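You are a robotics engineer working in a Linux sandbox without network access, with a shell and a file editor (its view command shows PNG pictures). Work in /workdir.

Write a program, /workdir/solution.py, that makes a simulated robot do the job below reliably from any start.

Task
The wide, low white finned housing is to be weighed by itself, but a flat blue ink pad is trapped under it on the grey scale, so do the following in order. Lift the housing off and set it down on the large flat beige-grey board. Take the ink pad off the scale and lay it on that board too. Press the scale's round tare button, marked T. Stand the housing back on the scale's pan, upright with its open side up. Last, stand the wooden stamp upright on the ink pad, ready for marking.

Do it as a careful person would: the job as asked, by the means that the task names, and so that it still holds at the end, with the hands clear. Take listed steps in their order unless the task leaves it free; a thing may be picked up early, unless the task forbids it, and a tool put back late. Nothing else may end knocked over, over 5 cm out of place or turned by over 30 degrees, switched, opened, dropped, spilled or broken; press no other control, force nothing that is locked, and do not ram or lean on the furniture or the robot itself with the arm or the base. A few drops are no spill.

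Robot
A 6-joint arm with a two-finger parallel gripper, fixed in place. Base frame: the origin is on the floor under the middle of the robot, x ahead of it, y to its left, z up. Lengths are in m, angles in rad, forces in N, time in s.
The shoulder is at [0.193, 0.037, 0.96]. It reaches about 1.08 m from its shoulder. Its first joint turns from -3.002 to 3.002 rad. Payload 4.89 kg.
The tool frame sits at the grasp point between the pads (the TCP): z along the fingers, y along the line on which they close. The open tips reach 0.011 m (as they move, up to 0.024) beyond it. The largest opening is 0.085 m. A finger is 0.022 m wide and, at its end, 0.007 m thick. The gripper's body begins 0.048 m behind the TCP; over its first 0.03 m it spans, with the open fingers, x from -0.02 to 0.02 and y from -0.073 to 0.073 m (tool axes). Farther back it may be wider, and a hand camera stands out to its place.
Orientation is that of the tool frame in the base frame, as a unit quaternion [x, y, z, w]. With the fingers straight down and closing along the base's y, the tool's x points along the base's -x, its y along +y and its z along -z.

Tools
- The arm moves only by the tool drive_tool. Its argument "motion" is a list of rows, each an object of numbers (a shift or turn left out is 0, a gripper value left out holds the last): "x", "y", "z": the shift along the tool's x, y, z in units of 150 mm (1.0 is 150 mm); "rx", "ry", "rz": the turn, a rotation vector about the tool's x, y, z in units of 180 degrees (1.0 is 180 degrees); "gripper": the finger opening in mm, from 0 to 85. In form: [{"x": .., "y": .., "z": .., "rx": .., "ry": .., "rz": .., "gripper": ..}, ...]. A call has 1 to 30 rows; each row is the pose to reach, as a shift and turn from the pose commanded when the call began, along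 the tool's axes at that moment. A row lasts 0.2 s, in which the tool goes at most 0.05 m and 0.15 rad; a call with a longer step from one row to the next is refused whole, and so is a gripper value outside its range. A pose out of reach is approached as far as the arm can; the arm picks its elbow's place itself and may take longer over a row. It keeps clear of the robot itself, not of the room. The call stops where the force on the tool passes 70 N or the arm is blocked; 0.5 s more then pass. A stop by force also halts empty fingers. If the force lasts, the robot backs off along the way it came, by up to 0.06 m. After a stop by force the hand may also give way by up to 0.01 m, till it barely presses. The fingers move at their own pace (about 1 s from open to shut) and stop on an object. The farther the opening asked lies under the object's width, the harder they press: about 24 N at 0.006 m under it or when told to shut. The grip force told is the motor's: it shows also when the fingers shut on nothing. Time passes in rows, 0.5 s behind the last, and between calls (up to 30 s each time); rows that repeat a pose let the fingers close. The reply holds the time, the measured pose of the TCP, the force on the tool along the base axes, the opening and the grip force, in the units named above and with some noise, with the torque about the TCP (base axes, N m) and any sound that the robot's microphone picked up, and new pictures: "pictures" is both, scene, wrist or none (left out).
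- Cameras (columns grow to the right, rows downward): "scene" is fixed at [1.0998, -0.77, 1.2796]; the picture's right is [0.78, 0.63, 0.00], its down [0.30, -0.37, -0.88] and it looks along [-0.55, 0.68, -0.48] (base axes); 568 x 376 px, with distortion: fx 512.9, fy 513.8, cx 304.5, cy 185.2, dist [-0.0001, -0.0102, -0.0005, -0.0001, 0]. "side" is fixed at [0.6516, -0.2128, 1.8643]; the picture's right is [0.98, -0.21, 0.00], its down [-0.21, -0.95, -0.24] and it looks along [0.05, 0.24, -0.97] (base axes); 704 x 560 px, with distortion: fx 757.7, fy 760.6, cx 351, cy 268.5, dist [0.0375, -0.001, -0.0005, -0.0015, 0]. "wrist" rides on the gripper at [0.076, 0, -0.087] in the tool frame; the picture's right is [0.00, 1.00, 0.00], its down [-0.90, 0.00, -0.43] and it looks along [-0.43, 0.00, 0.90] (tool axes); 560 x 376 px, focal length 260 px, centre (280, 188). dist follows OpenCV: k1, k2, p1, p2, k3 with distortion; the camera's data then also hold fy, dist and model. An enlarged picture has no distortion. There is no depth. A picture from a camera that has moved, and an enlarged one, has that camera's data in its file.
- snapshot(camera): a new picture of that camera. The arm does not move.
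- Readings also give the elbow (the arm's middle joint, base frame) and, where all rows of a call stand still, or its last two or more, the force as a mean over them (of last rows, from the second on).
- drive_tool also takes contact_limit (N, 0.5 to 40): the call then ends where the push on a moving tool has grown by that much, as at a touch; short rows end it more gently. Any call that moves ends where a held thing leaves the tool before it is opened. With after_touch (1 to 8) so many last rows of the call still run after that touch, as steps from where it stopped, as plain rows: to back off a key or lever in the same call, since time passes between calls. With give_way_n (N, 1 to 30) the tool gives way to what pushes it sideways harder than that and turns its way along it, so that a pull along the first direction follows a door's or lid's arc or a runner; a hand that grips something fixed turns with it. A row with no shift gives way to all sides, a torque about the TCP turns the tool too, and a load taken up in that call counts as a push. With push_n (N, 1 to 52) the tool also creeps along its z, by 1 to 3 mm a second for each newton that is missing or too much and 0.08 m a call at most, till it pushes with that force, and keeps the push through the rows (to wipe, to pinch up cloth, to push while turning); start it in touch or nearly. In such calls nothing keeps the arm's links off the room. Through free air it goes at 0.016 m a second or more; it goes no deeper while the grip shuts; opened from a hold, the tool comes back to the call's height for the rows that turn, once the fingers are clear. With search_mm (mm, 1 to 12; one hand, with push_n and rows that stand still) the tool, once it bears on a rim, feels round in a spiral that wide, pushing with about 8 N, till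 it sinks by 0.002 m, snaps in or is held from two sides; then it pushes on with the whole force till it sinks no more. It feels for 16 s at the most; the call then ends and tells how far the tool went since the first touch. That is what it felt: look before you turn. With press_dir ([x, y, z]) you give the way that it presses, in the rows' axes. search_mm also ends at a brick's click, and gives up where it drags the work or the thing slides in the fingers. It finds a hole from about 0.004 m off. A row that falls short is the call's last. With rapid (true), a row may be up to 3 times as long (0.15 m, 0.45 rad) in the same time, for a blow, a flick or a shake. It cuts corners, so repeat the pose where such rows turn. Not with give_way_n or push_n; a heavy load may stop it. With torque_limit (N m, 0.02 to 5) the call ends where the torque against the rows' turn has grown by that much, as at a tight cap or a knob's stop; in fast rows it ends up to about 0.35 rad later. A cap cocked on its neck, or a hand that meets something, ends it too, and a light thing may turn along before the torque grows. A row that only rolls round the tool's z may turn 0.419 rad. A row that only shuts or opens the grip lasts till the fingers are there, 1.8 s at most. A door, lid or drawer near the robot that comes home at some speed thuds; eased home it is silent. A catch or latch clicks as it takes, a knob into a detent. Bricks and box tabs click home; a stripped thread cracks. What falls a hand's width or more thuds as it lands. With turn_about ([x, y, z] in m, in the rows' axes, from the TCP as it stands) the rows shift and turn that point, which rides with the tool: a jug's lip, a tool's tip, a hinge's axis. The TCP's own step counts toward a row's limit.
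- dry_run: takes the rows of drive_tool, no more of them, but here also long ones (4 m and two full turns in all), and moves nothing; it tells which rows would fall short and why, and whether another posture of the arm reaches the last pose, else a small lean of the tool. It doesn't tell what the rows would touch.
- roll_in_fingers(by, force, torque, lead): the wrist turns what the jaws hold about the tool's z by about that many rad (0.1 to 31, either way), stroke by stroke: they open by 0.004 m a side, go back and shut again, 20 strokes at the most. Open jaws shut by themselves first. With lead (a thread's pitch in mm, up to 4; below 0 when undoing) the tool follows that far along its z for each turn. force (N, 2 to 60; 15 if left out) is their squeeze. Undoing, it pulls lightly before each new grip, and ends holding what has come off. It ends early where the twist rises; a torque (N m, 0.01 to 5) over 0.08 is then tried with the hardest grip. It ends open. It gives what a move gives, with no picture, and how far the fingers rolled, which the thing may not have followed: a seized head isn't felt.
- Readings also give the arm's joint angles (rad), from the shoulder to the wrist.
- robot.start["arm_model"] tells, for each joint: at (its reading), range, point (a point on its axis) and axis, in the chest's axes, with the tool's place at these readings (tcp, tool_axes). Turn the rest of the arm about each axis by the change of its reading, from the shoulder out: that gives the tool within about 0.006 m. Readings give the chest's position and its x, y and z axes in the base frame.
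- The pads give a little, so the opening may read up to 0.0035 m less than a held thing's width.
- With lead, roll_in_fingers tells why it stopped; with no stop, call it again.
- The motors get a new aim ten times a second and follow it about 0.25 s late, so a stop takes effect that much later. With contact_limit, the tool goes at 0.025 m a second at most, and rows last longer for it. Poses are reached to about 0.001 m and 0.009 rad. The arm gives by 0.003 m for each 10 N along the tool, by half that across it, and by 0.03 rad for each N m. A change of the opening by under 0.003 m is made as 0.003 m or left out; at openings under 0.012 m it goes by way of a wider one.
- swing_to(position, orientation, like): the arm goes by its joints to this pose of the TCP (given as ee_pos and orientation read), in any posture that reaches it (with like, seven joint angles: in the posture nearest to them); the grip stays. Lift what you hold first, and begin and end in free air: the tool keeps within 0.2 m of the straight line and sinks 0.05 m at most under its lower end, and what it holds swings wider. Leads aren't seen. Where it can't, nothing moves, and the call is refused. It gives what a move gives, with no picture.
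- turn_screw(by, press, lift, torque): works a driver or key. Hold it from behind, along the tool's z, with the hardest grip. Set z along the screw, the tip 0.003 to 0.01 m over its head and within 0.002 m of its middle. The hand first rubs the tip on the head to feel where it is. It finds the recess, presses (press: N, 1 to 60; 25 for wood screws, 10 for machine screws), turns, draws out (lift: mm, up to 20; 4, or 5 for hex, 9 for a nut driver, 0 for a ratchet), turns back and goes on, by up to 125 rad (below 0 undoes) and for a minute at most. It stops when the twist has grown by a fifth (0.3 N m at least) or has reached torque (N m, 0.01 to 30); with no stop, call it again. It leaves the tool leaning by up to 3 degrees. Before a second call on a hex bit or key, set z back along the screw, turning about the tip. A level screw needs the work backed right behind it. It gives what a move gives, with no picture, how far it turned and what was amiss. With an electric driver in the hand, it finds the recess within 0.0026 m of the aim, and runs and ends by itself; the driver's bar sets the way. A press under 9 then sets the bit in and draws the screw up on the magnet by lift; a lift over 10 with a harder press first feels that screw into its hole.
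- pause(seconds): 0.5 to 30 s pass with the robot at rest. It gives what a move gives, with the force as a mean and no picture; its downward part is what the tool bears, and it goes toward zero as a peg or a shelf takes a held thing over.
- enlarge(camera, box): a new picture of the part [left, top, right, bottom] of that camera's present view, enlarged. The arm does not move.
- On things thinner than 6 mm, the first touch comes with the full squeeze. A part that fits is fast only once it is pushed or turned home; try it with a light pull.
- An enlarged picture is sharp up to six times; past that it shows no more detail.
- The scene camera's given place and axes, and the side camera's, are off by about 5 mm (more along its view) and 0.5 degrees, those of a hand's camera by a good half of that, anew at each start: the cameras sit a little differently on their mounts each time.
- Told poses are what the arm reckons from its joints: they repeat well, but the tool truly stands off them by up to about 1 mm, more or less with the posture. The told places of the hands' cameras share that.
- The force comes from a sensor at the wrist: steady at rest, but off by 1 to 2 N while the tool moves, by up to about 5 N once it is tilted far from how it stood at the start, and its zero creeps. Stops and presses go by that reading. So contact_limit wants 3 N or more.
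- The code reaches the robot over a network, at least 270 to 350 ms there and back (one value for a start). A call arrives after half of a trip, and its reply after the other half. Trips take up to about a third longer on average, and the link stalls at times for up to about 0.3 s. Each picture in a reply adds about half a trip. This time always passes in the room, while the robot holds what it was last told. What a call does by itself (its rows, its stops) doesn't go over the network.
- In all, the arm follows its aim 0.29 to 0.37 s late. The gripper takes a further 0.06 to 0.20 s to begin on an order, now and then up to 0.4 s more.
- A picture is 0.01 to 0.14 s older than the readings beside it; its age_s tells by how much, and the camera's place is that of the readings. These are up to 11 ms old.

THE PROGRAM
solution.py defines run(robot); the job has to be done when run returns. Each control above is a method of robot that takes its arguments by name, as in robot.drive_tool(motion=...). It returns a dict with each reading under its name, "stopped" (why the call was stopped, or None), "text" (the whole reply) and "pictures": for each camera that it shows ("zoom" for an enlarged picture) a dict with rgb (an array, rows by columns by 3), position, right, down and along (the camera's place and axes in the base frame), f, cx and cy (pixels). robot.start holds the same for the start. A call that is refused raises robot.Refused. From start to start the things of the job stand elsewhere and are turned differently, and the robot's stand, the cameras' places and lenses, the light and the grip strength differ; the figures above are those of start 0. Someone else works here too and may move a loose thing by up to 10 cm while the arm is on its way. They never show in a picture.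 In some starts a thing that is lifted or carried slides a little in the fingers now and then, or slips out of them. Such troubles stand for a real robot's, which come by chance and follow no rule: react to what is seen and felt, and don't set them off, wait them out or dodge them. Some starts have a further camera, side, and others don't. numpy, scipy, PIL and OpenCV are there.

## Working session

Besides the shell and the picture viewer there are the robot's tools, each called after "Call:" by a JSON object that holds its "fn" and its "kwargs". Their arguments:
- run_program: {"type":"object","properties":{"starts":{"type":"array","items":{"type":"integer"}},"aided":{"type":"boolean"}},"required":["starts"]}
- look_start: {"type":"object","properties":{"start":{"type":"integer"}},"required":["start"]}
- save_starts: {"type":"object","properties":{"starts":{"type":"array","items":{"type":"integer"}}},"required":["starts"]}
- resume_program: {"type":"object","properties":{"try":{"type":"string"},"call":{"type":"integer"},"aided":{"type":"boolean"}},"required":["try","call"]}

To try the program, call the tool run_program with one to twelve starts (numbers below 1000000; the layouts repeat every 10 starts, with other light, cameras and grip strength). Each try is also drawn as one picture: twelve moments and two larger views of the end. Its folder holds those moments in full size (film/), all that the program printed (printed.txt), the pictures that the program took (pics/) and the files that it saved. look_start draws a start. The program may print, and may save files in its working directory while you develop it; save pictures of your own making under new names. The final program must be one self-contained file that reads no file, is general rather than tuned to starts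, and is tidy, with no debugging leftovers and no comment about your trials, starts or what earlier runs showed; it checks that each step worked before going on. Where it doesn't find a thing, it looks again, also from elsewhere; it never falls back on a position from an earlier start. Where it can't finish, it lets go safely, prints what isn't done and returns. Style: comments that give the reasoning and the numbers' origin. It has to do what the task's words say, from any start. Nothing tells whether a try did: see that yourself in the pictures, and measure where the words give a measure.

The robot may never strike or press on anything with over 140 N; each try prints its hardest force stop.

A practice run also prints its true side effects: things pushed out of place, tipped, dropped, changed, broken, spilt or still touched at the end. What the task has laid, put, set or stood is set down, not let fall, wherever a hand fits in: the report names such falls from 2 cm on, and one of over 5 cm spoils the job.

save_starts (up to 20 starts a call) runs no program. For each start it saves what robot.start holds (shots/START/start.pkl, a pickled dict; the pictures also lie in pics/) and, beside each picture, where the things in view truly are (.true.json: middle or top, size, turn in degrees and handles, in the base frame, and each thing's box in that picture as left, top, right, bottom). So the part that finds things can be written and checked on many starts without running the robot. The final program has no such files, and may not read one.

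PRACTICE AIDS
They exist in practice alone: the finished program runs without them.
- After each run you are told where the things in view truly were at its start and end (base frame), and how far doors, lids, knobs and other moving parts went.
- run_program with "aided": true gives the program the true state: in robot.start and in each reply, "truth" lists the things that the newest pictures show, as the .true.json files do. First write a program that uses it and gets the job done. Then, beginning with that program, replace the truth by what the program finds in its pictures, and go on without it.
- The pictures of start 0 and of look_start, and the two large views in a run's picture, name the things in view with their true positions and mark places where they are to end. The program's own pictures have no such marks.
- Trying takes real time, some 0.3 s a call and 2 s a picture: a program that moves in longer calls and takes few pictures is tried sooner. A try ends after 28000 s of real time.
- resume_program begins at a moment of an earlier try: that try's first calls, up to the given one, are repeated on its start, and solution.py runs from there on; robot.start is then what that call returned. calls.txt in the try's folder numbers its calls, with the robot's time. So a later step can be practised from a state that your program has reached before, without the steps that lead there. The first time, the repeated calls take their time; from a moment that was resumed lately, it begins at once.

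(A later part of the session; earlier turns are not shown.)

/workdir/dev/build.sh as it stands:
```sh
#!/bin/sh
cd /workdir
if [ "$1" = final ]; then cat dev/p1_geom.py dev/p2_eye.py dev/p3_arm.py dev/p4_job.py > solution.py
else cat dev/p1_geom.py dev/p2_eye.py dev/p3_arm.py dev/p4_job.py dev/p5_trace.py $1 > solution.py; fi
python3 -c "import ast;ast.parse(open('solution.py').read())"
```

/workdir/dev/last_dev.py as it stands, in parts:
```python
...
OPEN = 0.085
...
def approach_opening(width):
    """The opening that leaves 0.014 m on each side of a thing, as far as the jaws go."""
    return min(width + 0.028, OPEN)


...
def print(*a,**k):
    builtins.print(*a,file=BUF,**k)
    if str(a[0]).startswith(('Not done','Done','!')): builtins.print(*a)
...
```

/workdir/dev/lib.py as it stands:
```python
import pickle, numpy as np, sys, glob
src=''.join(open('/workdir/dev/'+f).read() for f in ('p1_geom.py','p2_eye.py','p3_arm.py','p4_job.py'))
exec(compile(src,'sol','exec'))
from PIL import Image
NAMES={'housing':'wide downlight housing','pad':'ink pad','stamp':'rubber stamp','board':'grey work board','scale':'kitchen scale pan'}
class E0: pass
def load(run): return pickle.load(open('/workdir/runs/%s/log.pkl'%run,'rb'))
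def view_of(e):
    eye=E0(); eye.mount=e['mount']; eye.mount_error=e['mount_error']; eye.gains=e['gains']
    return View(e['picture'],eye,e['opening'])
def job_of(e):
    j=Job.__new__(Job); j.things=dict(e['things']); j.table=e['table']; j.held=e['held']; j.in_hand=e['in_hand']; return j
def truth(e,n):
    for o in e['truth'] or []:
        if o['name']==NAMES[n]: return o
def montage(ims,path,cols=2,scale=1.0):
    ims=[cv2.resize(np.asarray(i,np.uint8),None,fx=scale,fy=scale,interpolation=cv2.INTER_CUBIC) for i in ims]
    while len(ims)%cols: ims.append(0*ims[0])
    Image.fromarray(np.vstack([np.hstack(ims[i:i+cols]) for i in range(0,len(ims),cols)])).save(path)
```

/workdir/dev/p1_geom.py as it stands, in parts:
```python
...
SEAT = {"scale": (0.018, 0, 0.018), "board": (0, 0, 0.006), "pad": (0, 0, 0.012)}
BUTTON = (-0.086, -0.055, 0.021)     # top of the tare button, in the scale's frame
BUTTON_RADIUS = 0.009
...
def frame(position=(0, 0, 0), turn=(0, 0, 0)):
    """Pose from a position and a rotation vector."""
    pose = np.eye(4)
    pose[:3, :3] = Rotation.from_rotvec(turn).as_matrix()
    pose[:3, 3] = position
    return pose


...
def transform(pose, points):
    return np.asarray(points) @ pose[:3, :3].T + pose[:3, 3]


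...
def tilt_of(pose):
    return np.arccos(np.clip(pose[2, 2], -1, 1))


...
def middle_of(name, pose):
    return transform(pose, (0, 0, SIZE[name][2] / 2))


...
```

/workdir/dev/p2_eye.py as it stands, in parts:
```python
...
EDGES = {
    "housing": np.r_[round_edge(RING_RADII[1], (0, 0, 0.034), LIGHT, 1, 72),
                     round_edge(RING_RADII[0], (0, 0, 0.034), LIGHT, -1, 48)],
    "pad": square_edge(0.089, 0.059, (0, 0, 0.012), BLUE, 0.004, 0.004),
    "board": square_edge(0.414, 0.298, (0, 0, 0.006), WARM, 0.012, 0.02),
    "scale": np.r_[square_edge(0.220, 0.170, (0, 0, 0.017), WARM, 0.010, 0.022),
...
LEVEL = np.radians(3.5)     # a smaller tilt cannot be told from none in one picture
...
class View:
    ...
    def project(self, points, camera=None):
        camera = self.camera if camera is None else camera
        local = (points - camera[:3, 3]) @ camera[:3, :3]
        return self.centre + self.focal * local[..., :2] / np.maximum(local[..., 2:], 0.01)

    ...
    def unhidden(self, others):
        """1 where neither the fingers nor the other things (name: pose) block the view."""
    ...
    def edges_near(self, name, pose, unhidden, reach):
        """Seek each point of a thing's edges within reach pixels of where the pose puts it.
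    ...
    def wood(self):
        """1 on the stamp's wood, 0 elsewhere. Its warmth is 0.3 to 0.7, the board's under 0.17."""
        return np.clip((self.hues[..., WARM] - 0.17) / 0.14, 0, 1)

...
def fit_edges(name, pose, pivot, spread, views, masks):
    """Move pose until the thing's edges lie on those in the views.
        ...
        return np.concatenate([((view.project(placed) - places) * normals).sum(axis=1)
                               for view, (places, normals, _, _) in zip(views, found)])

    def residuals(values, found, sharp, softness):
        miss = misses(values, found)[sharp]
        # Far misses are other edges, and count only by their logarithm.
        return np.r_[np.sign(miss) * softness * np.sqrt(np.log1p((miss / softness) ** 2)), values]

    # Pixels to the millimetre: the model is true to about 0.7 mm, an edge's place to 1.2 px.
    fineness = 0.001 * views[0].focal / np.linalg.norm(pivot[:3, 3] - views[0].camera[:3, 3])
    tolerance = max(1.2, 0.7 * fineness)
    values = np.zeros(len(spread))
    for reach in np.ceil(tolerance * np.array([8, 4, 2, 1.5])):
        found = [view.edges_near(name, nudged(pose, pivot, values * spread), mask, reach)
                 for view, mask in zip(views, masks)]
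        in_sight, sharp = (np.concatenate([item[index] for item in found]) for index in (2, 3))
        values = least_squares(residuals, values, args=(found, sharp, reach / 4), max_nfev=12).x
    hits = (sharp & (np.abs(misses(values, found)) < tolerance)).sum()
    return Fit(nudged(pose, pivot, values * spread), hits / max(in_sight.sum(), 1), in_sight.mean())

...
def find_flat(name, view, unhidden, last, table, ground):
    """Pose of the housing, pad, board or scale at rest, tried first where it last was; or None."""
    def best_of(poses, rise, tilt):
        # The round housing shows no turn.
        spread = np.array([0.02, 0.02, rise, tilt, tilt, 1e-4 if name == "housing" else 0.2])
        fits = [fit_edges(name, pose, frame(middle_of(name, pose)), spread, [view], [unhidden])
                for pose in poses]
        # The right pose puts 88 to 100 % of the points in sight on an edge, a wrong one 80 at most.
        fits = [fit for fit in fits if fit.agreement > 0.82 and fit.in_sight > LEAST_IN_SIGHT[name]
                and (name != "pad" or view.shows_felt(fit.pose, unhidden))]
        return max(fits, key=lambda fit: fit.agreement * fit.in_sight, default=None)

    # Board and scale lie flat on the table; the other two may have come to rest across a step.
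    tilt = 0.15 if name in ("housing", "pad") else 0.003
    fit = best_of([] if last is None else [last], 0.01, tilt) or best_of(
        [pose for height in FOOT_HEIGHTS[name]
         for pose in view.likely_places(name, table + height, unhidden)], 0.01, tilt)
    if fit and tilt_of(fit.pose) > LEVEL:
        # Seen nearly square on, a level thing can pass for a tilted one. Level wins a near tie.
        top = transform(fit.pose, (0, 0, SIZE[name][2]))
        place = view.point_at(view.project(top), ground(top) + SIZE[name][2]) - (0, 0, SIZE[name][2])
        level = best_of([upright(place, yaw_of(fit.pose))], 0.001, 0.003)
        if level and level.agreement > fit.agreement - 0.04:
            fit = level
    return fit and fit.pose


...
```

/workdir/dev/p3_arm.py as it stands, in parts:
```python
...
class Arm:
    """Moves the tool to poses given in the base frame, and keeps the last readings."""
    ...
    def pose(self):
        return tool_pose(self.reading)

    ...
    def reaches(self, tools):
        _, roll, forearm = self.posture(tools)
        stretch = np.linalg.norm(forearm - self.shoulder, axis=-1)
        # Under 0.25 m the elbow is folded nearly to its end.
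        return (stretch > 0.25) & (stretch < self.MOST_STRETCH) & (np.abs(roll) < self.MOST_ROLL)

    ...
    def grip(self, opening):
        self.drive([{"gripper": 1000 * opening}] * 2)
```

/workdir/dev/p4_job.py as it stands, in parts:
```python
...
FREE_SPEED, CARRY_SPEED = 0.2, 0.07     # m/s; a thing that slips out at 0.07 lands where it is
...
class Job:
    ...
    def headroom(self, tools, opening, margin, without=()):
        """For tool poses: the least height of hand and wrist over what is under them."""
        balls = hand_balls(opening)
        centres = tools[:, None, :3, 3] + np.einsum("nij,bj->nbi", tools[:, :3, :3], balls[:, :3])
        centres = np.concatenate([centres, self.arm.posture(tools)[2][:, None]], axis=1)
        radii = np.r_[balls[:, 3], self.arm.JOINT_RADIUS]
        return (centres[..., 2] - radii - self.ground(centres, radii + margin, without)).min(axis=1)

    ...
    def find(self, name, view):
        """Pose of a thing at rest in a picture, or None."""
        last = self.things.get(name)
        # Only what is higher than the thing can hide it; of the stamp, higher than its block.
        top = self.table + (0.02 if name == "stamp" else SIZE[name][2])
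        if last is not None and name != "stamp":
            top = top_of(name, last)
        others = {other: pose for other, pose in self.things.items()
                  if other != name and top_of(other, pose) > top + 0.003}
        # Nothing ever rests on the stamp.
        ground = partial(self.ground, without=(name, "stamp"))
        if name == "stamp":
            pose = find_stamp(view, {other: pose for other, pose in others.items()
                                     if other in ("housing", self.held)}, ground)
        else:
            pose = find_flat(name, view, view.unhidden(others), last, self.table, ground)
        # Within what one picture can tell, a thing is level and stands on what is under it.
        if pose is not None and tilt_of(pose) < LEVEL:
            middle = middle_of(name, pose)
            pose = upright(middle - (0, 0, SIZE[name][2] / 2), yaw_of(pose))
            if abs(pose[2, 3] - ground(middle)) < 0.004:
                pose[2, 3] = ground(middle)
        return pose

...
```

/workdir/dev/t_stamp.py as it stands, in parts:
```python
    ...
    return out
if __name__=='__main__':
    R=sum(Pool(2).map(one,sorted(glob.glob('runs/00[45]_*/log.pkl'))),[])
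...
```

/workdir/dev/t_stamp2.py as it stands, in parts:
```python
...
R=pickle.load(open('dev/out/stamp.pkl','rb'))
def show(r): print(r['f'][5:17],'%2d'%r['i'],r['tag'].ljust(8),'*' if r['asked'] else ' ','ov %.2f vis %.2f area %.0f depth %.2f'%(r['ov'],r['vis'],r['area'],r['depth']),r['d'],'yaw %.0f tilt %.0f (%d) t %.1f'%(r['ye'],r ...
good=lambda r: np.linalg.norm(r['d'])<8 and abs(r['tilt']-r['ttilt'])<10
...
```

View /tmp/m.png

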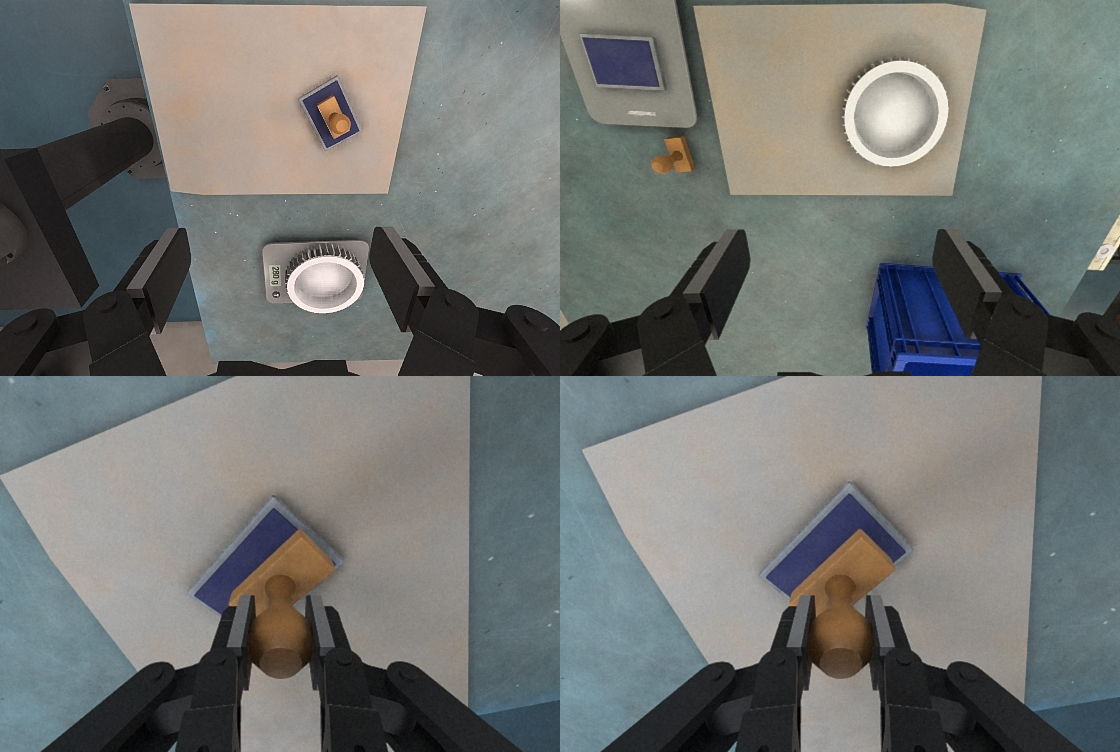

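```bash
cd /workdir && python3 - <<'E'
def sub(f,a,b):
    s=open(f).read(); assert s.count(a)==1,(f,a,s.count(a)); open(f,'w').write(s.replace(a,b))
f='dev/p2_eye.py'
sub(f,'''    if fit and tilt_of(fit.pose) > LEVEL:
        # Seen nearly square on, a level thing can pass for a tilted one. Level wins a near tie.
''','''    if fit:
        # One picture tells tilt and height poorly, so lying flat on the ground wins a near tie.
''')
f='dev/p4_job.py'
sub(f,'''        # Nothing ever rests on the stamp.
        ground = partial(self.ground, without=(name, "stamp"))
''','''        ground = partial(self.ground, without=STACKING[STACKING.index(name):])
''')
f='dev/p1_geom.py'
sub(f,'''BUTTON = (''','''STACKING = ("board", "scale", "pad", "housing", "stamp")    # each rests only on those before it
BUTTON = (''')
E
cat > dev/t3.py <<'E'
from lib import *
from multiprocessing import Pool
def one(run):
    L=load(run); out=[]
    for i,e in enumerate(L):
        if 'board' not in e['things'] or 'locate' not in e['tag']: continue
        j=job_of(e); v=view_of(e); m=v.unhidden({k:q for k,q in j.things.items() if k!='board'})
        p=j.things['board']
        if v.camera[2,3]<1.15: continue
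        f=fit_edges('board',p,frame(middle_of('board',p)),np.array([.02,.02,.01,.003,.003,.2]),[v],[m])
        found,normals,ins,sharp=v.edges_near('board',f.pose,m,6)
        miss=((found-v.project(transform(f.pose,EDGES['board'][:,:3])))*normals).sum(1)
        out.append((run,i,f.agreement,f.in_sight,np.where(sharp,miss,np.nan)))
    return out
if __name__=='__main__':
    R=sum(Pool(2).map(one,['008_start%d'%s for s in range(21,31)]),[])
    for r in R: print(r[0],r[1],round(r[2],2),round(r[3],2),'tol2: %.2f'%((np.abs(r[4])<2).sum()/(r[3]*len(r[4]))))
    np.set_printoptions(linewidth=250)
    for r in R:
        if r[2]<0.83: print(r[0],r[1],np.round(r[4],1))
E
OMP_NUM_THREADS=1 python3 dev/t3.py
```

```text
008_start21 6 0.98 0.74 tol2: 0.99
008_start21 15 0.98 0.72 tol2: 0.99
008_start21 16 0.98 0.72 tol2: 0.99
008_start21 26 0.95 0.83 tol2: 1.00
008_start21 51 0.99 0.73 tol2: 1.00
008_start22 6 0.97 0.73 tol2: 1.00
008_start22 17 1.0 0.73 tol2: 1.00
008_start22 18 1.0 0.72 tol2: 1.00
008_start22 28 0.97 0.83 tol2: 1.00
008_start22 57 0.99 0.81 tol2: 0.99
008_start23 6 0.94 0.74 tol2: 1.00
008_start23 16 0.97 0.74 tol2: 0.99
008_start23 17 0.98 0.74 tol2: 0.99
008_start23 27 0.95 0.83 tol2: 1.00
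008_start23 54 0.95 0.85 tol2: 0.99
008_start24 7 0.98 0.73 tol2: 0.99
008_start24 18 0.95 0.78 tol2: 1.00
008_start24 19 0.93 0.78 tol2: 1.00
008_start24 25 0.95 0.81 tol2: 1.00
008_start24 33 0.95 0.83 tol2: 1.00
008_start24 64 0.94 0.86 tol2: 0.99
008_start25 6 1.0 0.73 tol2: 1.00
008_start25 16 1.0 0.72 tol2: 1.00
008_start25 17 1.0 0.72 tol2: 1.00
008_start25 28 0.94 0.83 tol2: 0.99
008_start25 53 0.78 1.0 tol2: 0.92
008_start25 54 0.99 0.79 tol2: 1.00
008_start26 6 0.95 0.9 tol2: 1.00
008_start26 17 0.91 1.0 tol2: 1.00
008_start26 18 0.92 1.0 tol2: 0.98
008_start26 27 1.0 0.72 tol2: 1.00
008_start26 57 0.98 0.83 tol2: 0.99
008_start27 6 0.97 0.73 tol2: 0.99
008_start27 17 0.98 0.74 tol2: 0.99
008_start27 18 0.97 0.74 tol2: 0.99
008_start27 29 0.95 0.83 tol2: 0.99
008_start27 57 0.97 0.8 tol2: 0.99
008_start28 6 0.94 0.85 tol2: 0.99
008_start28 18 0.97 0.81 tol2: 1.00
008_start28 19 0.95 0.82 tol2: 1.00
008_start28 23 0.94 0.73 tol2: 1.00
008_start28 32 0.98 0.76 tol2: 0.99
008_start28 61 0.87 0.8 tol2: 0.96
008_start29 6 0.9 0.89 tol2: 0.97
008_start29 17 0.81 1.0 tol2: 0.83
008_start29 18 0.99 0.79 tol2: 1.00
008_start29 19 0.94 0.73 tol2: 1.00
008_start29 28 0.96 0.72 tol2: 1.00
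008_start29 55 0.97 0.8 tol2: 1.00
008_start30 7 1.0 0.73 tol2: 1.00
008_start30 17 1.0 0.72 tol2: 1.00
008_start30 18 1.0 0.73 tol2: 0.99
008_start30 28 0.94 0.82 tol2: 1.00
008_start30 58 0.96 0.81 tol2: 0.99
008_start25 53 [ 1.7  1.6  1.6  1.5  1.4  1.2  0.8  0.7  0.4  0.2  0.1 -0.2 -0.4 -0.4 -0.5 -0.8 -1.  -1.1 -1.3 -1.4 -1.5 -1.7 -1.9 -1.7 -1.6 -0.2 -0.4 -0.5 -0.3 -0.2 -0.2 -0.2 -0.1 -0.2 -0.2 -0.6 -0.6 -0.1  0.1  0.3 -0.   0.3  0.3  0.3  0.1  0.4  0.4  0.5  0.5
  0.6 -1.7 -1.3 -0.5  0.3  0.5  0.4  0.5  0.5  0.5  0.6  0.4  0.3  0.3  0.2  0.2  0.3  0.   0.3 -0.2  0.  -0.1 -0.3 -0.5 -0.4 -0.6 -0.4 -0.5 -0.5 -0.7 -0.7 -0.7 -0.7 -0.6 -0.7 -0.9 -1.  -1.  -0.2 -0.2 -0.2 -0.2 -0.1 -0.  -0.  -0.1 -0.  -0.   0.
  0.1  0.1  0.8  0.8  0.9  0.9  1.   1.   nan  nan  1.1  0.9  nan  nan  1.   nan  nan  nan  nan  nan]
008_start29 17 [ 2.1  2.1  2.5  2.   1.7  1.4  1.4  1.3  1.3  0.8  0.7  0.6  0.5  0.6 -0.   0.1  0.  -0.4 -0.3 -0.5 -0.5 -0.9 -1.2 -1.4 -1.3  0.3 -0.  -0.   0.1 -0.3 -0.1 -0.2 -0.   0.  -0.1 -0.3 -0.4  0.1 -0.1  0.   0.   0.2 -0.   0.3  0.4  0.5  0.4  0.1  0.2
  0.  -2.3 -1.1 -0.   nan  nan  nan  nan  nan  nan  nan  nan  nan  nan  nan  nan  nan  nan  nan  0.7  0.7  0.4 -0.   0.2  0.4  0.3 -0.4 -0.1 -0.2 -0.6 -0.4 -0.4 -0.4 -0.7 -0.7 -0.2 -0.4 -0.4 -0.4 -0.1 -0.4 -0.2 -0.5  0.3 -0.3 -0.3 -0.4 -0.4 -0.3
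  0.4  0.3  0.3  0.2  0.4  0.3  0.3 -0.3 -0.1 -0.  -0.2 -0.1 -0.   0.3  0.1  0.1  0.2  0.   0.1  0.2]
```

```bash
cd /workdir && python3 - <<'E'
def sub(f,a,b):
    s=open(f).read(); assert s.count(a)==1,(f,a,s.count(a)); open(f,'w').write(s.replace(a,b))
f='dev/p2_eye.py'
sub(f,'''    # Pixels to the millimetre: the model is true to about 0.7 mm, an edge's place to 1.2 px.
    fineness = 0.001 * views[0].focal / np.linalg.norm(pivot[:3, 3] - views[0].camera[:3, 3])
    tolerance = max(1.2, 0.7 * fineness)
''','''    # An edge's place is true to 1.2 px, a shape to 0.0007 m; the board's sides waver by 0.0035 m.
    pixels_a_metre = views[0].focal / np.linalg.norm(pivot[:3, 3] - views[0].camera[:3, 3])
    tolerance = max(1.2, (0.0035 if name == "board" else 0.0007) * pixels_a_metre)
''')
E
cat > dev/p6_faults.py <<'E'

RNG=[]; BUDGET={}; SEEN=[]
_follow=Arm.follow
def follow(self,path,speed,opening=None,**o):
    j=JOB[0]
    if speed==CARRY_SPEED and j.held:
        if not RNG: RNG.append(np.random.default_rng(int(abs(self.robot.start['pictures']['scene']['position'][0])*1e7)%100000))
        rng=RNG[0]; key=(j.held,self.clicks>0)
        if key not in BUDGET: BUDGET[key]=FAULT_AT[key](rng)
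        if 0<=BUDGET[key]<=len(path):
            n=BUDGET[key]; BUDGET[key]=-1
            if n: _follow(self,path[:n],speed)
            if j.held=='stamp':
                best=None
                for _ in range(40):
                    a=rng.uniform(0,2*np.pi); ang=np.radians(rng.uniform(32,48))
                    piv=frame((self.pose@j.in_hand)[:3,3]+(0,0,0.03))
                    t=piv@frame(turn=ang*np.array([np.cos(a),np.sin(a),0]))@np.linalg.inv(piv)@self.pose
                    if self.reaches(t) and -t[2,2]>0.5 and j.headroom(t[None],OPEN,0.02)[0]>0.005: best=t; break
                if best is not None: _follow(self,[best],0.15)
            print('! FAULT',key,np.round(self.pose[:3,3],3))
            self.grip(approach_opening(j.width))
            if j.held=='stamp': self.grip(0)
            else: self.reading['opening']=0.0
            return False
        if BUDGET[key]>0: BUDGET[key]-=len(path)
    return _follow(self,path,speed,opening,**o)
Arm.follow=follow
FAULT_AT={('housing',False):lambda r:r.integers(6,24),('pad',False):lambda r:r.integers(6,20),('housing',True):lambda r:r.integers(15,40),('stamp',True):lambda r:r.integers(1,35),('pad',True):lambda r:-1}
E
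dev/build.sh dev/p6_faults.py; sed -n '/def put/,/def transfer/p' dev/p4_job.py
```

```text
    def put(self, goals):
        """Carry the held thing to one of goals() and set it down. False if it ended elsewhere."""
        arrived = self.carry(goals)
        # The opening reads true only once the fingers have had time to shut on nothing.
        if not arrived:
            self.arm.grip(0)
        if self.holding():
            return self.set_down() and arrived
        self.let_go()
        return False

    def transfer(self, name, support):
```

Call:
{"fn": "run_program", "kwargs": {"starts": [31,32,33,34,35,36,37,38,39,40], "aided": true}}

```text
start 31: the program ran to its end; ended at 375 s after 206 calls; force stops 0; side effects: none; picture: runs/009_start31/film.png
truly, at the start (base frame, m): wide downlight housing middle [0.698, -0.11, 0.807], turned -90.0 degrees; grey work board middle [0.693, 0.166, 0.763], turned -176.0 degrees; ink pad middle [0.698, -0.11, 0.784], turned -90.0 degrees; kitchen scale tare button middle [0.594, -0.165, 0.779], slid to -0.0 (shut 0.0, open 0.002); kitchen scale pan top [0.698, -0.11, 0.778], turned -90.0 degrees; rubber stamp middle [1.053, -0.084, 0.797], turned 73.0 degrees; kitchen scale middle [0.68, -0.11, 0.769], turned -90.0 degrees
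truly, at the end (base frame, m): wide downlight housing middle [0.697, -0.11, 0.795], turned -99.0 degrees; grey work board middle [0.693, 0.166, 0.763], turned -176.0 degrees; ink pad middle [0.774, 0.171, 0.772], turned -116.0 degrees; kitchen scale tare button middle [0.594, -0.165, 0.779], slid to -0.0 (shut 0.0, open 0.002); kitchen scale pan top [0.698, -0.11, 0.778], turned -90.0 degrees; rubber stamp middle [0.775, 0.172, 0.815], turned 64.0 degrees; kitchen scale middle [0.68, -0.11, 0.769], turned -90.0 degrees
truly, parts that move: kitchen scale tare button slides from 0 (shut) to 2 (open) mm: -0 at the start, -0 to 2 on the way, -0 at the end
! FAULT ('housing', False) [ 0.686 -0.145  0.846]
! FAULT ('pad', False) [ 0.717 -0.035  0.816]
! FAULT ('housing', True) [ 0.735 -0.13   0.834]
! FAULT ('stamp', True) [0.928 0.002 0.834]
! held stamp 55 None
Done: the housing is on the tared scale, and the stamp stands on the pad on the board.
! time 374.1 pictures 71 cpu 46 table 0.7597

start 32: the program ran to its end; ended at 395 s after 211 calls; force stops 0; side effects: none; picture: runs/009_start32/film.png
truly, at the start (base frame, m): wide downlight housing middle [0.698, -0.21, 0.807], turned -90.0 degrees; grey work board middle [0.641, 0.148, 0.763], turned -8.0 degrees; kitchen scale tare button middle [0.594, -0.265, 0.779], slid to -0.0 (shut 0.0, open 0.002); kitchen scale pan top [0.698, -0.21, 0.778], turned -90.0 degrees; rubber stamp middle [0.928, -0.166, 0.797], turned 43.0 degrees
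truly, at the end (base frame, m): wide downlight housing middle [0.697, -0.211, 0.795], turned -105.0 degrees; grey work board middle [0.641, 0.148, 0.763], turned -8.0 degrees; ink pad middle [0.728, 0.136, 0.772], turned -68.0 degrees; kitchen scale tare button middle [0.594, -0.265, 0.779], slid to -0.0 (shut 0.0, open 0.002); kitchen scale pan top [0.698, -0.21, 0.778], turned -90.0 degrees; rubber stamp middle [0.728, 0.137, 0.815], turned 111.0 degrees; kitchen scale middle [0.68, -0.21, 0.769], turned -90.0 degrees
truly, parts that move: kitchen scale tare button slides from 0 (shut) to 2 (open) mm: -0 at the start, -0 to 2 on the way, -0 at the end
! FAULT ('housing', False) [ 0.685 -0.254  0.846]
! FAULT ('pad', False) [ 0.707 -0.089  0.818]
! FAULT ('housing', True) [0.54  0.034 0.821]
! FAULT ('stamp', True) [ 0.82  -0.028  0.843]
! 319.1 grip<carry  stopped in row 2: the held thing left the tool; the commanded pose is 
Done: the housing is on the tared scale, and the stamp stands on the pad on the board.
! time 394.4 pictures 73 cpu 58 table 0.7604

start 33: the program ran to its end; ended at 431 s after 228 calls; force stops 0; side effects: none; picture: runs/009_start33/film.png
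truly, at the start (base frame, m): wide downlight housing middle [0.698, -0.16, 0.807], turned -90.0 degrees; grey work board middle [0.629, 0.147, 0.763], turned -166.0 degrees; kitchen scale tare button middle [0.594, -0.215, 0.779], slid to -0.0 (shut 0.0, open 0.002); kitchen scale pan top [0.698, -0.16, 0.778], turned -90.0 degrees; rubber stamp middle [0.921, 0.0, 0.797], turned 15.0 degrees; kitchen scale middle [0.68, -0.16, 0.769], turned -90.0 degrees
truly, at the end (base frame, m): wide downlight housing middle [0.698, -0.161, 0.795], turned -79.0 degrees; grey work board middle [0.629, 0.147, 0.763], turned -166.0 degrees; ink pad middle [0.71, 0.167, 0.772], turned -105.0 degrees; kitchen scale tare button middle [0.594, -0.215, 0.779], slid to -0.0 (shut 0.0, open 0.002); kitchen scale pan top [0.698, -0.16, 0.778], turned -90.0 degrees; rubber stamp middle [0.71, 0.167, 0.815], turned 75.0 degrees; kitchen scale middle [0.68, -0.16, 0.769], turned -90.0 degrees
truly, parts that move: kitchen scale tare button slides from 0 (shut) to 2 (open) mm: -0 at the start, -0 to 2 on the way, -0 at the end
! FAULT ('housing', False) [ 0.677 -0.187  0.845]
! FAULT ('pad', False) [ 0.651 -0.068  0.817]
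! FAULT ('housing', True) [ 0.741 -0.12   0.832]
! FAULT ('stamp', True) [0.84  0.086 0.842]
! held stamp 61 None
Done: the housing is on the tared scale, and the stamp stands on the pad on the board.
! time 430.2 pictures 77 cpu 58 table 0.7597

start 34: the program ran to its end; ended at 400 s after 225 calls; force stops 0; side effects: none; picture: runs/009_start34/film.png
truly, at the start (base frame, m): wide downlight housing middle [0.648, -0.21, 0.807], turned -90.0 degrees; grey work board middle [0.724, 0.122, 0.763], turned 17.0 degrees; kitchen scale tare button middle [0.544, -0.265, 0.779], slid to -0.0 (shut 0.0, open 0.002); kitchen scale pan top [0.648, -0.21, 0.778], turned -90.0 degrees; rubber stamp middle [1.044, -0.298, 0.797], turned -36.0 degrees
truly, at the end (base frame, m): wide downlight housing middle [0.65, -0.209, 0.795], turned -105.0 degrees; grey work board middle [0.724, 0.122, 0.763], turned 17.0 degrees; ink pad middle [0.646, 0.101, 0.772], turned -103.0 degrees; kitchen scale tare button middle [0.544, -0.265, 0.779], slid to -0.0 (shut 0.0, open 0.002); kitchen scale pan top [0.648, -0.21, 0.778], turned -90.0 degrees; rubber stamp middle [0.646, 0.102, 0.815], turned -103.0 degrees; kitchen scale middle [0.63, -0.21, 0.769], turned -90.0 degrees
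truly, parts that move: kitchen scale tare button slides from 0 (shut) to 2 (open) mm: -0 at the start, -0 to 2 on the way, -0 at the end
! FAULT ('housing', False) [ 0.688 -0.184  0.844]
! FAULT ('pad', False) [ 0.646 -0.14   0.816]
! FAULT ('housing', True) [0.678 0.003 0.832]
! FAULT ('stamp', True) [ 0.914 -0.194  0.833]
Done: the housing is on the tared scale, and the stamp stands on the pad on the board.
! time 399.9 pictures 80 cpu 57 table 0.7597

start 35: the program ran to its end; ended at 411 s after 219 calls; force stops 0; side effects: stamp tipped; picture: runs/009_start35/film.png
truly, at the start (base frame, m): wide downlight housing middle [0.698, -0.16, 0.807], turned -90.0 degrees; grey work board middle [0.614, 0.179, 0.763], turned -3.0 degrees; ink pad middle [0.698, -0.16, 0.784], turned -90.0 degrees; kitchen scale tare button middle [0.594, -0.215, 0.779], slid to -0.0 (shut 0.0, open 0.002); kitchen scale pan top [0.698, -0.16, 0.778], turned -90.0 degrees; rubber stamp middle [0.78, -0.036, 0.797], turned -21.0 degrees
truly, at the end (base frame, m): wide downlight housing middle [0.699, -0.16, 0.795], turned -90.0 degrees; grey work board middle [0.614, 0.179, 0.763], turned -3.0 degrees; ink pad middle [0.702, 0.176, 0.772], turned -62.0 degrees; kitchen scale tare button middle [0.594, -0.215, 0.779], slid to -0.0 (shut 0.0, open 0.002); kitchen scale pan top [0.698, -0.16, 0.778], turned -90.0 degrees; rubber stamp middle [0.785, 0.068, 0.779], turned -53.0 degrees; kitchen scale middle [0.68, -0.16, 0.769], turned -90.0 degrees
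truly, parts that move: kitchen scale tare button slides from 0 (shut) to 2 (open) mm: -0 at the start, -0 to 2 on the way, -0 at the end
! FAULT ('housing', False) [ 0.684 -0.204  0.844]
! FAULT ('pad', False) [ 0.679 -0.08   0.827]
! held housing 46 [0.016 0.105]
! held housing 48 [0.007 0.103]
! FAULT ('housing', True) [ 0.549 -0.054  0.855]
! FAULT ('stamp', True) [0.768 0.052 0.838]
! not seen locate stamp 63
! not seen locate stamp 64
! not seen locate stamp 65
! not seen locate stamp 66
Not done (could not find the stamp): stand the stamp on the ink pad; check the result
! time 410.9 pictures 75 cpu 46 table 0.7593

start 36: the program ran to its end; ended at 418 s after 229 calls; force stops 0; side effects: none; picture: runs/009_start36/film.png
truly, at the start (base frame, m): wide downlight housing middle [0.698, -0.16, 0.807], turned -90.0 degrees; grey work board middle [0.61, 0.164, 0.763], turned 93.0 degrees; ink pad middle [0.698, -0.16, 0.784], turned -90.0 degrees; kitchen scale tare button middle [0.594, -0.215, 0.779], slid to -0.0 (shut 0.0, open 0.002); kitchen scale pan top [0.698, -0.16, 0.778], turned -90.0 degrees; rubber stamp middle [0.995, -0.102, 0.797], turned 10.0 degrees
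truly, at the end (base frame, m): wide downlight housing middle [0.697, -0.16, 0.795], turned -102.0 degrees; grey work board middle [0.61, 0.164, 0.763], turned 93.0 degrees; ink pad middle [0.613, 0.081, 0.772], turned -87.0 degrees; kitchen scale tare button middle [0.594, -0.215, 0.779], slid to -0.0 (shut 0.0, open 0.002); kitchen scale pan top [0.698, -0.16, 0.778], turned -90.0 degrees; rubber stamp middle [0.613, 0.08, 0.815], turned 95.0 degrees; kitchen scale middle [0.68, -0.16, 0.769], turned -90.0 degrees
truly, parts that move: kitchen scale tare button slides from 0 (shut) to 2 (open) mm: -0 at the start, -0 to 2 on the way, -0 at the end
! FAULT ('housing', False) [ 0.69  -0.196  0.844]
! held housing 17 None
! FAULT ('pad', False) [ 0.662 -0.058  0.816]
! FAULT ('housing', True) [0.717 0.065 0.83 ]
! FAULT ('stamp', True) [ 0.949 -0.102  0.835]
Done: the housing is on the tared scale, and the stamp stands on the pad on the board.
! time 417.4 pictures 79 cpu 57 table 0.7595

start 37: the program ran to its end; ended at 373 s after 203 calls; force stops 0; side effects: none; picture: runs/009_start37/film.png
truly, at the start (base frame, m): wide downlight housing middle [0.748, -0.16, 0.807], turned -90.0 degrees; grey work board middle [0.607, 0.21, 0.763], turned 179.0 degrees; kitchen scale tare button middle [0.644, -0.215, 0.779], slid to -0.0 (shut 0.0, open 0.002); kitchen scale pan top [0.748, -0.16, 0.778], turned -90.0 degrees; rubber stamp middle [0.849, -0.015, 0.797], turned -94.0 degrees; kitchen scale middle [0.73, -0.16, 0.769], turned -90.0 degrees
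truly, at the end (base frame, m): wide downlight housing middle [0.748, -0.16, 0.795], turned -90.0 degrees; grey work board middle [0.607, 0.21, 0.763], turned 179.0 degrees; ink pad middle [0.69, 0.209, 0.772], turned -60.0 degrees; kitchen scale tare button middle [0.644, -0.215, 0.779], slid to -0.0 (shut 0.0, open 0.002); kitchen scale pan top [0.748, -0.16, 0.778], turned -90.0 degrees; rubber stamp middle [0.688, 0.211, 0.815], turned -59.0 degrees; kitchen scale middle [0.73, -0.16, 0.769], turned -90.0 degrees
truly, parts that move: kitchen scale tare button slides from 0 (shut) to 2 (open) mm: -0 at the start, -0 to 2 on the way, -0 at the end
! FAULT ('housing', False) [ 0.701 -0.159  0.843]
! FAULT ('pad', False) [ 0.744 -0.139  0.817]
! FAULT ('housing', True) [0.55  0.025 0.821]
! FAULT ('stamp', True) [0.733 0.114 0.842]
! held stamp 61 [0.003 0.16 ]
! held stamp 63 [0.01  0.035]
Done: the housing is on the tared scale, and the stamp stands on the pad on the board.
! time 371.8 pictures 72 cpu 42 table 0.7599

start 38: the program ran to its end; ended at 552 s after 292 calls; force stops 0; side effects: none; picture: runs/009_start38/film.png
truly, at the start (base frame, m): wide downlight housing middle [0.648, -0.21, 0.807], turned -90.0 degrees; grey work board middle [0.765, 0.129, 0.763], turned 105.0 degrees; kitchen scale tare button middle [0.544, -0.265, 0.779], slid to -0.0 (shut 0.0, open 0.002); kitchen scale pan top [0.648, -0.21, 0.778], turned -90.0 degrees; rubber stamp middle [0.886, -0.336, 0.797], turned -62.0 degrees; kitchen scale middle [0.63, -0.21, 0.769], turned -90.0 degrees
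truly, at the end (base frame, m): wide downlight housing middle [0.649, -0.21, 0.795], turned -95.0 degrees; grey work board middle [0.765, 0.129, 0.763], turned 105.0 degrees; ink pad middle [0.786, 0.048, 0.772], turned -44.0 degrees; kitchen scale tare button middle [0.544, -0.265, 0.779], slid to -0.0 (shut 0.0, open 0.002); kitchen scale pan top [0.648, -0.21, 0.778], turned -90.0 degrees; rubber stamp middle [0.784, 0.049, 0.815], turned 131.0 degrees; kitchen scale middle [0.63, -0.21, 0.769], turned -90.0 degrees
truly, parts that move: kitchen scale tare button slides from 0 (shut) to 2 (open) mm: -0 at the start, -0 to 2 on the way, -0 at the end
! FAULT ('housing', False) [ 0.662 -0.201  0.845]
! held housing 17 None
! FAULT ('pad', False) [ 0.706 -0.184  0.818]
! FAULT ('housing', True) [ 0.661 -0.006  0.83 ]
! FAULT ('stamp', True) [ 0.822 -0.149  0.834]
! held stamp 77 None
! noticed pad 80
! held stamp 81 None
! noticed pad 84
! noticed pad 86
Done: the housing is on the tared scale, and the stamp stands on the pad on the board.
! time 551.6 pictures 100 cpu 76 table 0.7604

start 39: the program ran to its end; ended at 517 s after 258 calls; force stops 0; side effects: none; picture: runs/009_start39/film.png
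truly, at the start (base frame, m): wide downlight housing middle [0.648, -0.21, 0.807], turned -90.0 degrees; grey work board middle [0.707, 0.108, 0.763], turned -88.0 degrees; kitchen scale tare button middle [0.544, -0.265, 0.779], slid to -0.0 (shut 0.0, open 0.002); kitchen scale pan top [0.648, -0.21, 0.778], turned -90.0 degrees; rubber stamp middle [0.788, -0.168, 0.797], turned 7.0 degrees; kitchen scale middle [0.63, -0.21, 0.769], turned -90.0 degrees
truly, at the end (base frame, m): wide downlight housing middle [0.647, -0.211, 0.795], turned -91.0 degrees; grey work board middle [0.707, 0.108, 0.763], turned -88.0 degrees; ink pad middle [0.712, 0.02, 0.772], turned -87.0 degrees; kitchen scale tare button middle [0.544, -0.265, 0.779], slid to -0.0 (shut 0.0, open 0.002); kitchen scale pan top [0.648, -0.21, 0.778], turned -90.0 degrees; rubber stamp middle [0.713, 0.011, 0.815], turned 97.0 degrees; kitchen scale middle [0.63, -0.21, 0.769], turned -90.0 degrees
truly, parts that move: kitchen scale tare button slides from 0 (shut) to 2 (open) mm: -0 at the start, -0 to 2 on the way, -0 at the end
! FAULT ('housing', False) [ 0.656 -0.229  0.845]
! FAULT ('pad', False) [ 0.67  -0.135  0.817]
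! FAULT ('housing', True) [0.608 0.023 0.831]
! FAULT ('stamp', True) [ 0.769 -0.178  0.831]
! not seen locate stamp 56
! not seen locate stamp 57
! not seen locate stamp 58
! not seen locate stamp 59
! held stamp 66 None
! not seen locate stamp 67
! not seen locate stamp 68
! not seen locate stamp 69
! not seen locate stamp 70
! held stamp 80 [0.006 0.158]
Done: the housing is on the tared scale, and the stamp stands on the pad on the board.
! time 516.4 pictures 90 cpu 65 table 0.7590

start 40: the program ran to its end; ended at 405 s after 219 calls; force stops 0; side effects: none; picture: runs/009_start40/film.png
truly, at the start (base frame, m): wide downlight housing middle [0.748, -0.11, 0.807], turned -90.0 degrees; grey work board middle [0.649, 0.207, 0.763], turned 6.0 degrees; kitchen scale tare button middle [0.644, -0.165, 0.779], slid to -0.0 (shut 0.0, open 0.002); kitchen scale pan top [0.748, -0.11, 0.778], turned -90.0 degrees; rubber stamp middle [0.986, -0.245, 0.797], turned -32.0 degrees
truly, at the end (base frame, m): wide downlight housing middle [0.749, -0.109, 0.795], turned -91.0 degrees; grey work board middle [0.649, 0.207, 0.763], turned 6.0 degrees; ink pad middle [0.737, 0.218, 0.772], turned -113.0 degrees; kitchen scale tare button middle [0.644, -0.165, 0.779], slid to -0.0 (shut 0.0, open 0.002); kitchen scale pan top [0.748, -0.11, 0.778], turned -90.0 degrees; rubber stamp middle [0.74, 0.217, 0.815], turned 68.0 degrees; kitchen scale middle [0.73, -0.11, 0.769], turned -90.0 degrees
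truly, parts that move: kitchen scale tare button slides from 0 (shut) to 2 (open) mm: -0 at the start, -0 to 2 on the way, -0 at the end
! FAULT ('housing', False) [ 0.712 -0.116  0.845]
! FAULT ('pad', False) [ 0.75  -0.074  0.817]
! FAULT ('housing', True) [0.711 0.001 0.832]
! FAULT ('stamp', True) [ 0.95  -0.188  0.834]
Done: the housing is on the tared scale, and the stamp stands on the pad on the board.
! time 403.8 pictures 77 cpu 48 table 0.7599
```

```bash
cd /workdir && cat > dev/t1.py <<'E'
from lib import *
a=load('009_start35'); b=load('009_start39')
def crop(e,n='stamp',r=90):
    v=view_of(e); t=truth(e,n); 
    if t is None: return np.zeros((2*r,2*r,3))
    p=v.project(np.array(t['centre'])).astype(int); im=np.pad(e['picture']['rgb'],((r+200,r+200),(r+200,r+200),(0,0)))
    print(t)
    return im[p[1]+200:p[1]+200+2*r,p[0]+200:p[0]+200+2*r]
montage([crop(a[i]) for i in (63,64,65,66)]+[crop(b[i]) for i in (56,57,58,59,67,68,69,70)],'/tmp/m.png',4,1.7)
E
python3 dev/t1.py
```

```text
{'name': 'rubber stamp', 'centre': [0.785, 0.068, 0.779], 'size': [0.06, 0.028, 0.074], 'yaw': -53.0, 'tilt': 91, 'foot_top_z': [0.765, 0.794]}
{'name': 'rubber stamp', 'centre': [0.785, 0.068, 0.779], 'size': [0.06, 0.028, 0.074], 'yaw': -53.0, 'tilt': 91, 'foot_top_z': [0.765, 0.794]}
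{'name': 'rubber stamp', 'centre': [0.785, 0.068, 0.779], 'size': [0.06, 0.028, 0.074], 'yaw': -53.0, 'tilt': 91, 'foot_top_z': [0.765, 0.794]}
{'name': 'rubber stamp', 'centre': [0.785, 0.068, 0.779], 'size': [0.06, 0.028, 0.074], 'yaw': -53.0, 'tilt': 91, 'foot_top_z': [0.765, 0.794]}
{'name': 'rubber stamp', 'centre': [0.796, -0.106, 0.778], 'size': [0.06, 0.028, 0.074], 'yaw': 12.0, 'tilt': 84, 'foot_top_z': [0.76, 0.795]}
{'name': 'rubber stamp', 'centre': [0.796, -0.106, 0.778], 'size': [0.06, 0.028, 0.074], 'yaw': 12.0, 'tilt': 84, 'foot_top_z': [0.76, 0.795]}
{'name': 'rubber stamp', 'centre': [0.796, -0.106, 0.778], 'size': [0.06, 0.028, 0.074], 'yaw': 12.0, 'tilt': 84, 'foot_top_z': [0.76, 0.795]}
{'name': 'rubber stamp', 'centre': [0.796, -0.106, 0.778], 'size': [0.06, 0.028, 0.074], 'yaw': 12.0, 'tilt': 84, 'foot_top_z': [0.76, 0.795]}
{'name': 'rubber stamp', 'centre': [0.798, -0.106, 0.778], 'size': [0.06, 0.028, 0.074], 'yaw': 6.0, 'tilt': 84, 'foot_top_z': [0.76, 0.795]}
{'name': 'rubber stamp', 'centre': [0.798, -0.106, 0.778], 'size': [0.06, 0.028, 0.074], 'yaw': 6.0, 'tilt': 84, 'foot_top_z': [0.76, 0.795]}
{'name': 'rubber stamp', 'centre': [0.798, -0.106, 0.778], 'size': [0.06, 0.028, 0.074], 'yaw': 6.0, 'tilt': 84, 'foot_top_z': [0.76, 0.795]}
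{'name': 'rubber stamp', 'centre': [0.798, -0.106, 0.778], 'size': [0.06, 0.028, 0.074], 'yaw': 6.0, 'tilt': 84, 'foot_top_z': [0.76, 0.795]}
```

View /tmp/m.png

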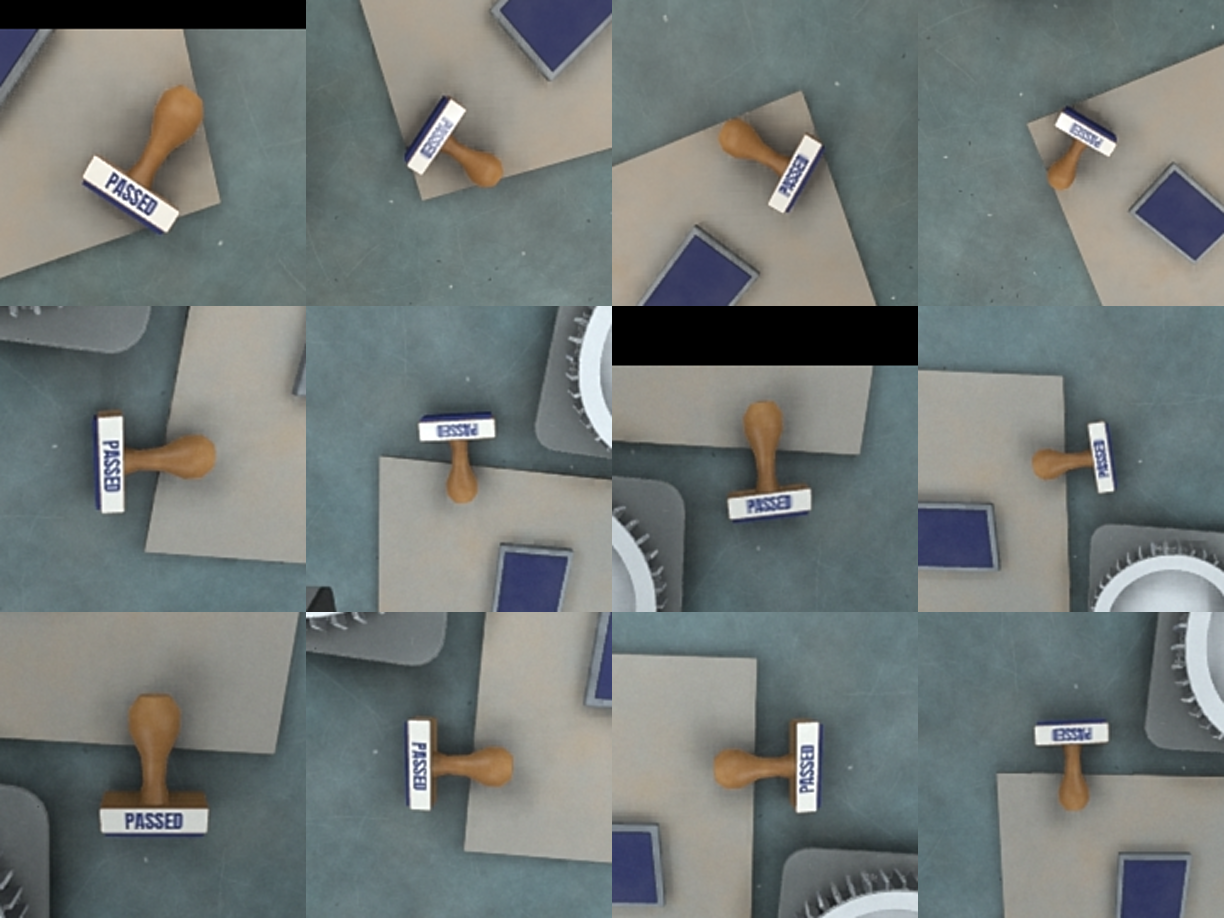

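```bash
cd /workdir && cat > dev/t4.py <<'E'
from lib import *
import lib
_fs=fit_stamp
def fs(*a):
    f=_fs(*a); print('    fit',np.round(middle_of('stamp',f.pose),3),'tilt %.0f'%np.degrees(tilt_of(f.pose)),'ydir',np.round(f.pose[2,1],2),'agree %.2f in sight %.2f'%f[1:]); return f
lib.fit_stamp=fs
for run,idx in (('009_start35',(63,64,65,66)),('009_start39',(56,57,58,59,60,67,68,69,70))):
    L=load(run)
    for i in idx:
        e=L[i]; j=job_of(e); v=view_of(e); t=truth(e,'stamp')
        _,_,sz,px=cv2.connectedComponentsWithStats((v.wood()>0.5).astype(np.uint8))
        d=(np.array(t['centre'])-v.camera[:3,3])@v.camera[:3,2]
        print(run,i,t['centre'],t['tilt'],np.round(np.sort(sz[1:,4])[::-1][:3]*(d/v.focal)**2*1e4,1))
        j.find('stamp',v)
E
python3 dev/t4.py
```

```text
009_start35 63 [0.785, 0.068, 0.779] 91 [13.1]
    fit [0.791 0.072 0.8  ] tilt 5 ydir 0.01 agree 0.71 in sight 1.00
009_start35 64 [0.785, 0.068, 0.779] 91 [10.7]
    fit [0.799 0.081 0.801] tilt 3 ydir 0.04 agree 0.65 in sight 1.00
009_start35 65 [0.785, 0.068, 0.779] 91 [12.4  9.6]
    fit [0.798 0.076 0.787] tilt 119 ydir -0.11 agree 0.66 in sight 1.00
    fit [0.588 0.716 0.782] tilt 100 ydir -0.02 agree 0.89 in sight 0.03
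009_start35 66 [0.785, 0.068, 0.779] 91 [10.5  2.1  0.1]
    fit [0.801 0.08  0.8  ] tilt 3 ydir 0.01 agree 0.66 in sight 1.00
009_start39 56 [0.796, -0.106, 0.778] 84 [11.7  0.3]
    fit [ 0.789 -0.097  0.785] tilt 124 ydir 0.1 agree 0.63 in sight 1.00
009_start39 57 [0.796, -0.106, 0.778] 84 [10.3]
    fit [ 0.792 -0.09   0.8  ] tilt 2 ydir 0.03 agree 0.65 in sight 1.00
009_start39 58 [0.796, -0.106, 0.778] 84 [14.6]
    fit [ 0.796 -0.101  0.8  ] tilt 7 ydir 0.0 agree 0.70 in sight 1.00
009_start39 59 [0.796, -0.106, 0.778] 84 [11.8]
    fit [ 0.796 -0.093  0.788] tilt 124 ydir 0.03 agree 0.66 in sight 1.00
009_start39 60 [0.796, -0.106, 0.778] 84 [16.1 10.3]
    fit [ 0.791 -0.104  0.782] tilt 121 ydir 0.04 agree 0.76 in sight 1.00
009_start39 67 [0.798, -0.106, 0.778] 84 [16.]
    fit [ 0.8   -0.1    0.794] tilt 4 ydir -0.06 agree 0.68 in sight 1.00
009_start39 68 [0.798, -0.106, 0.778] 84 [13.1]
    fit [ 0.797 -0.101  0.801] tilt 7 ydir 0.04 agree 0.69 in sight 1.00
009_start39 69 [0.798, -0.106, 0.778] 84 [13.4]
    fit [ 0.796 -0.101  0.8  ] tilt 7 ydir 0.05 agree 0.70 in sight 1.00
009_start39 70 [0.798, -0.106, 0.778] 84 [11.2]
    fit [ 0.795 -0.092  0.786] tilt 127 ydir -0.03 agree 0.66 in sight 1.00
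```

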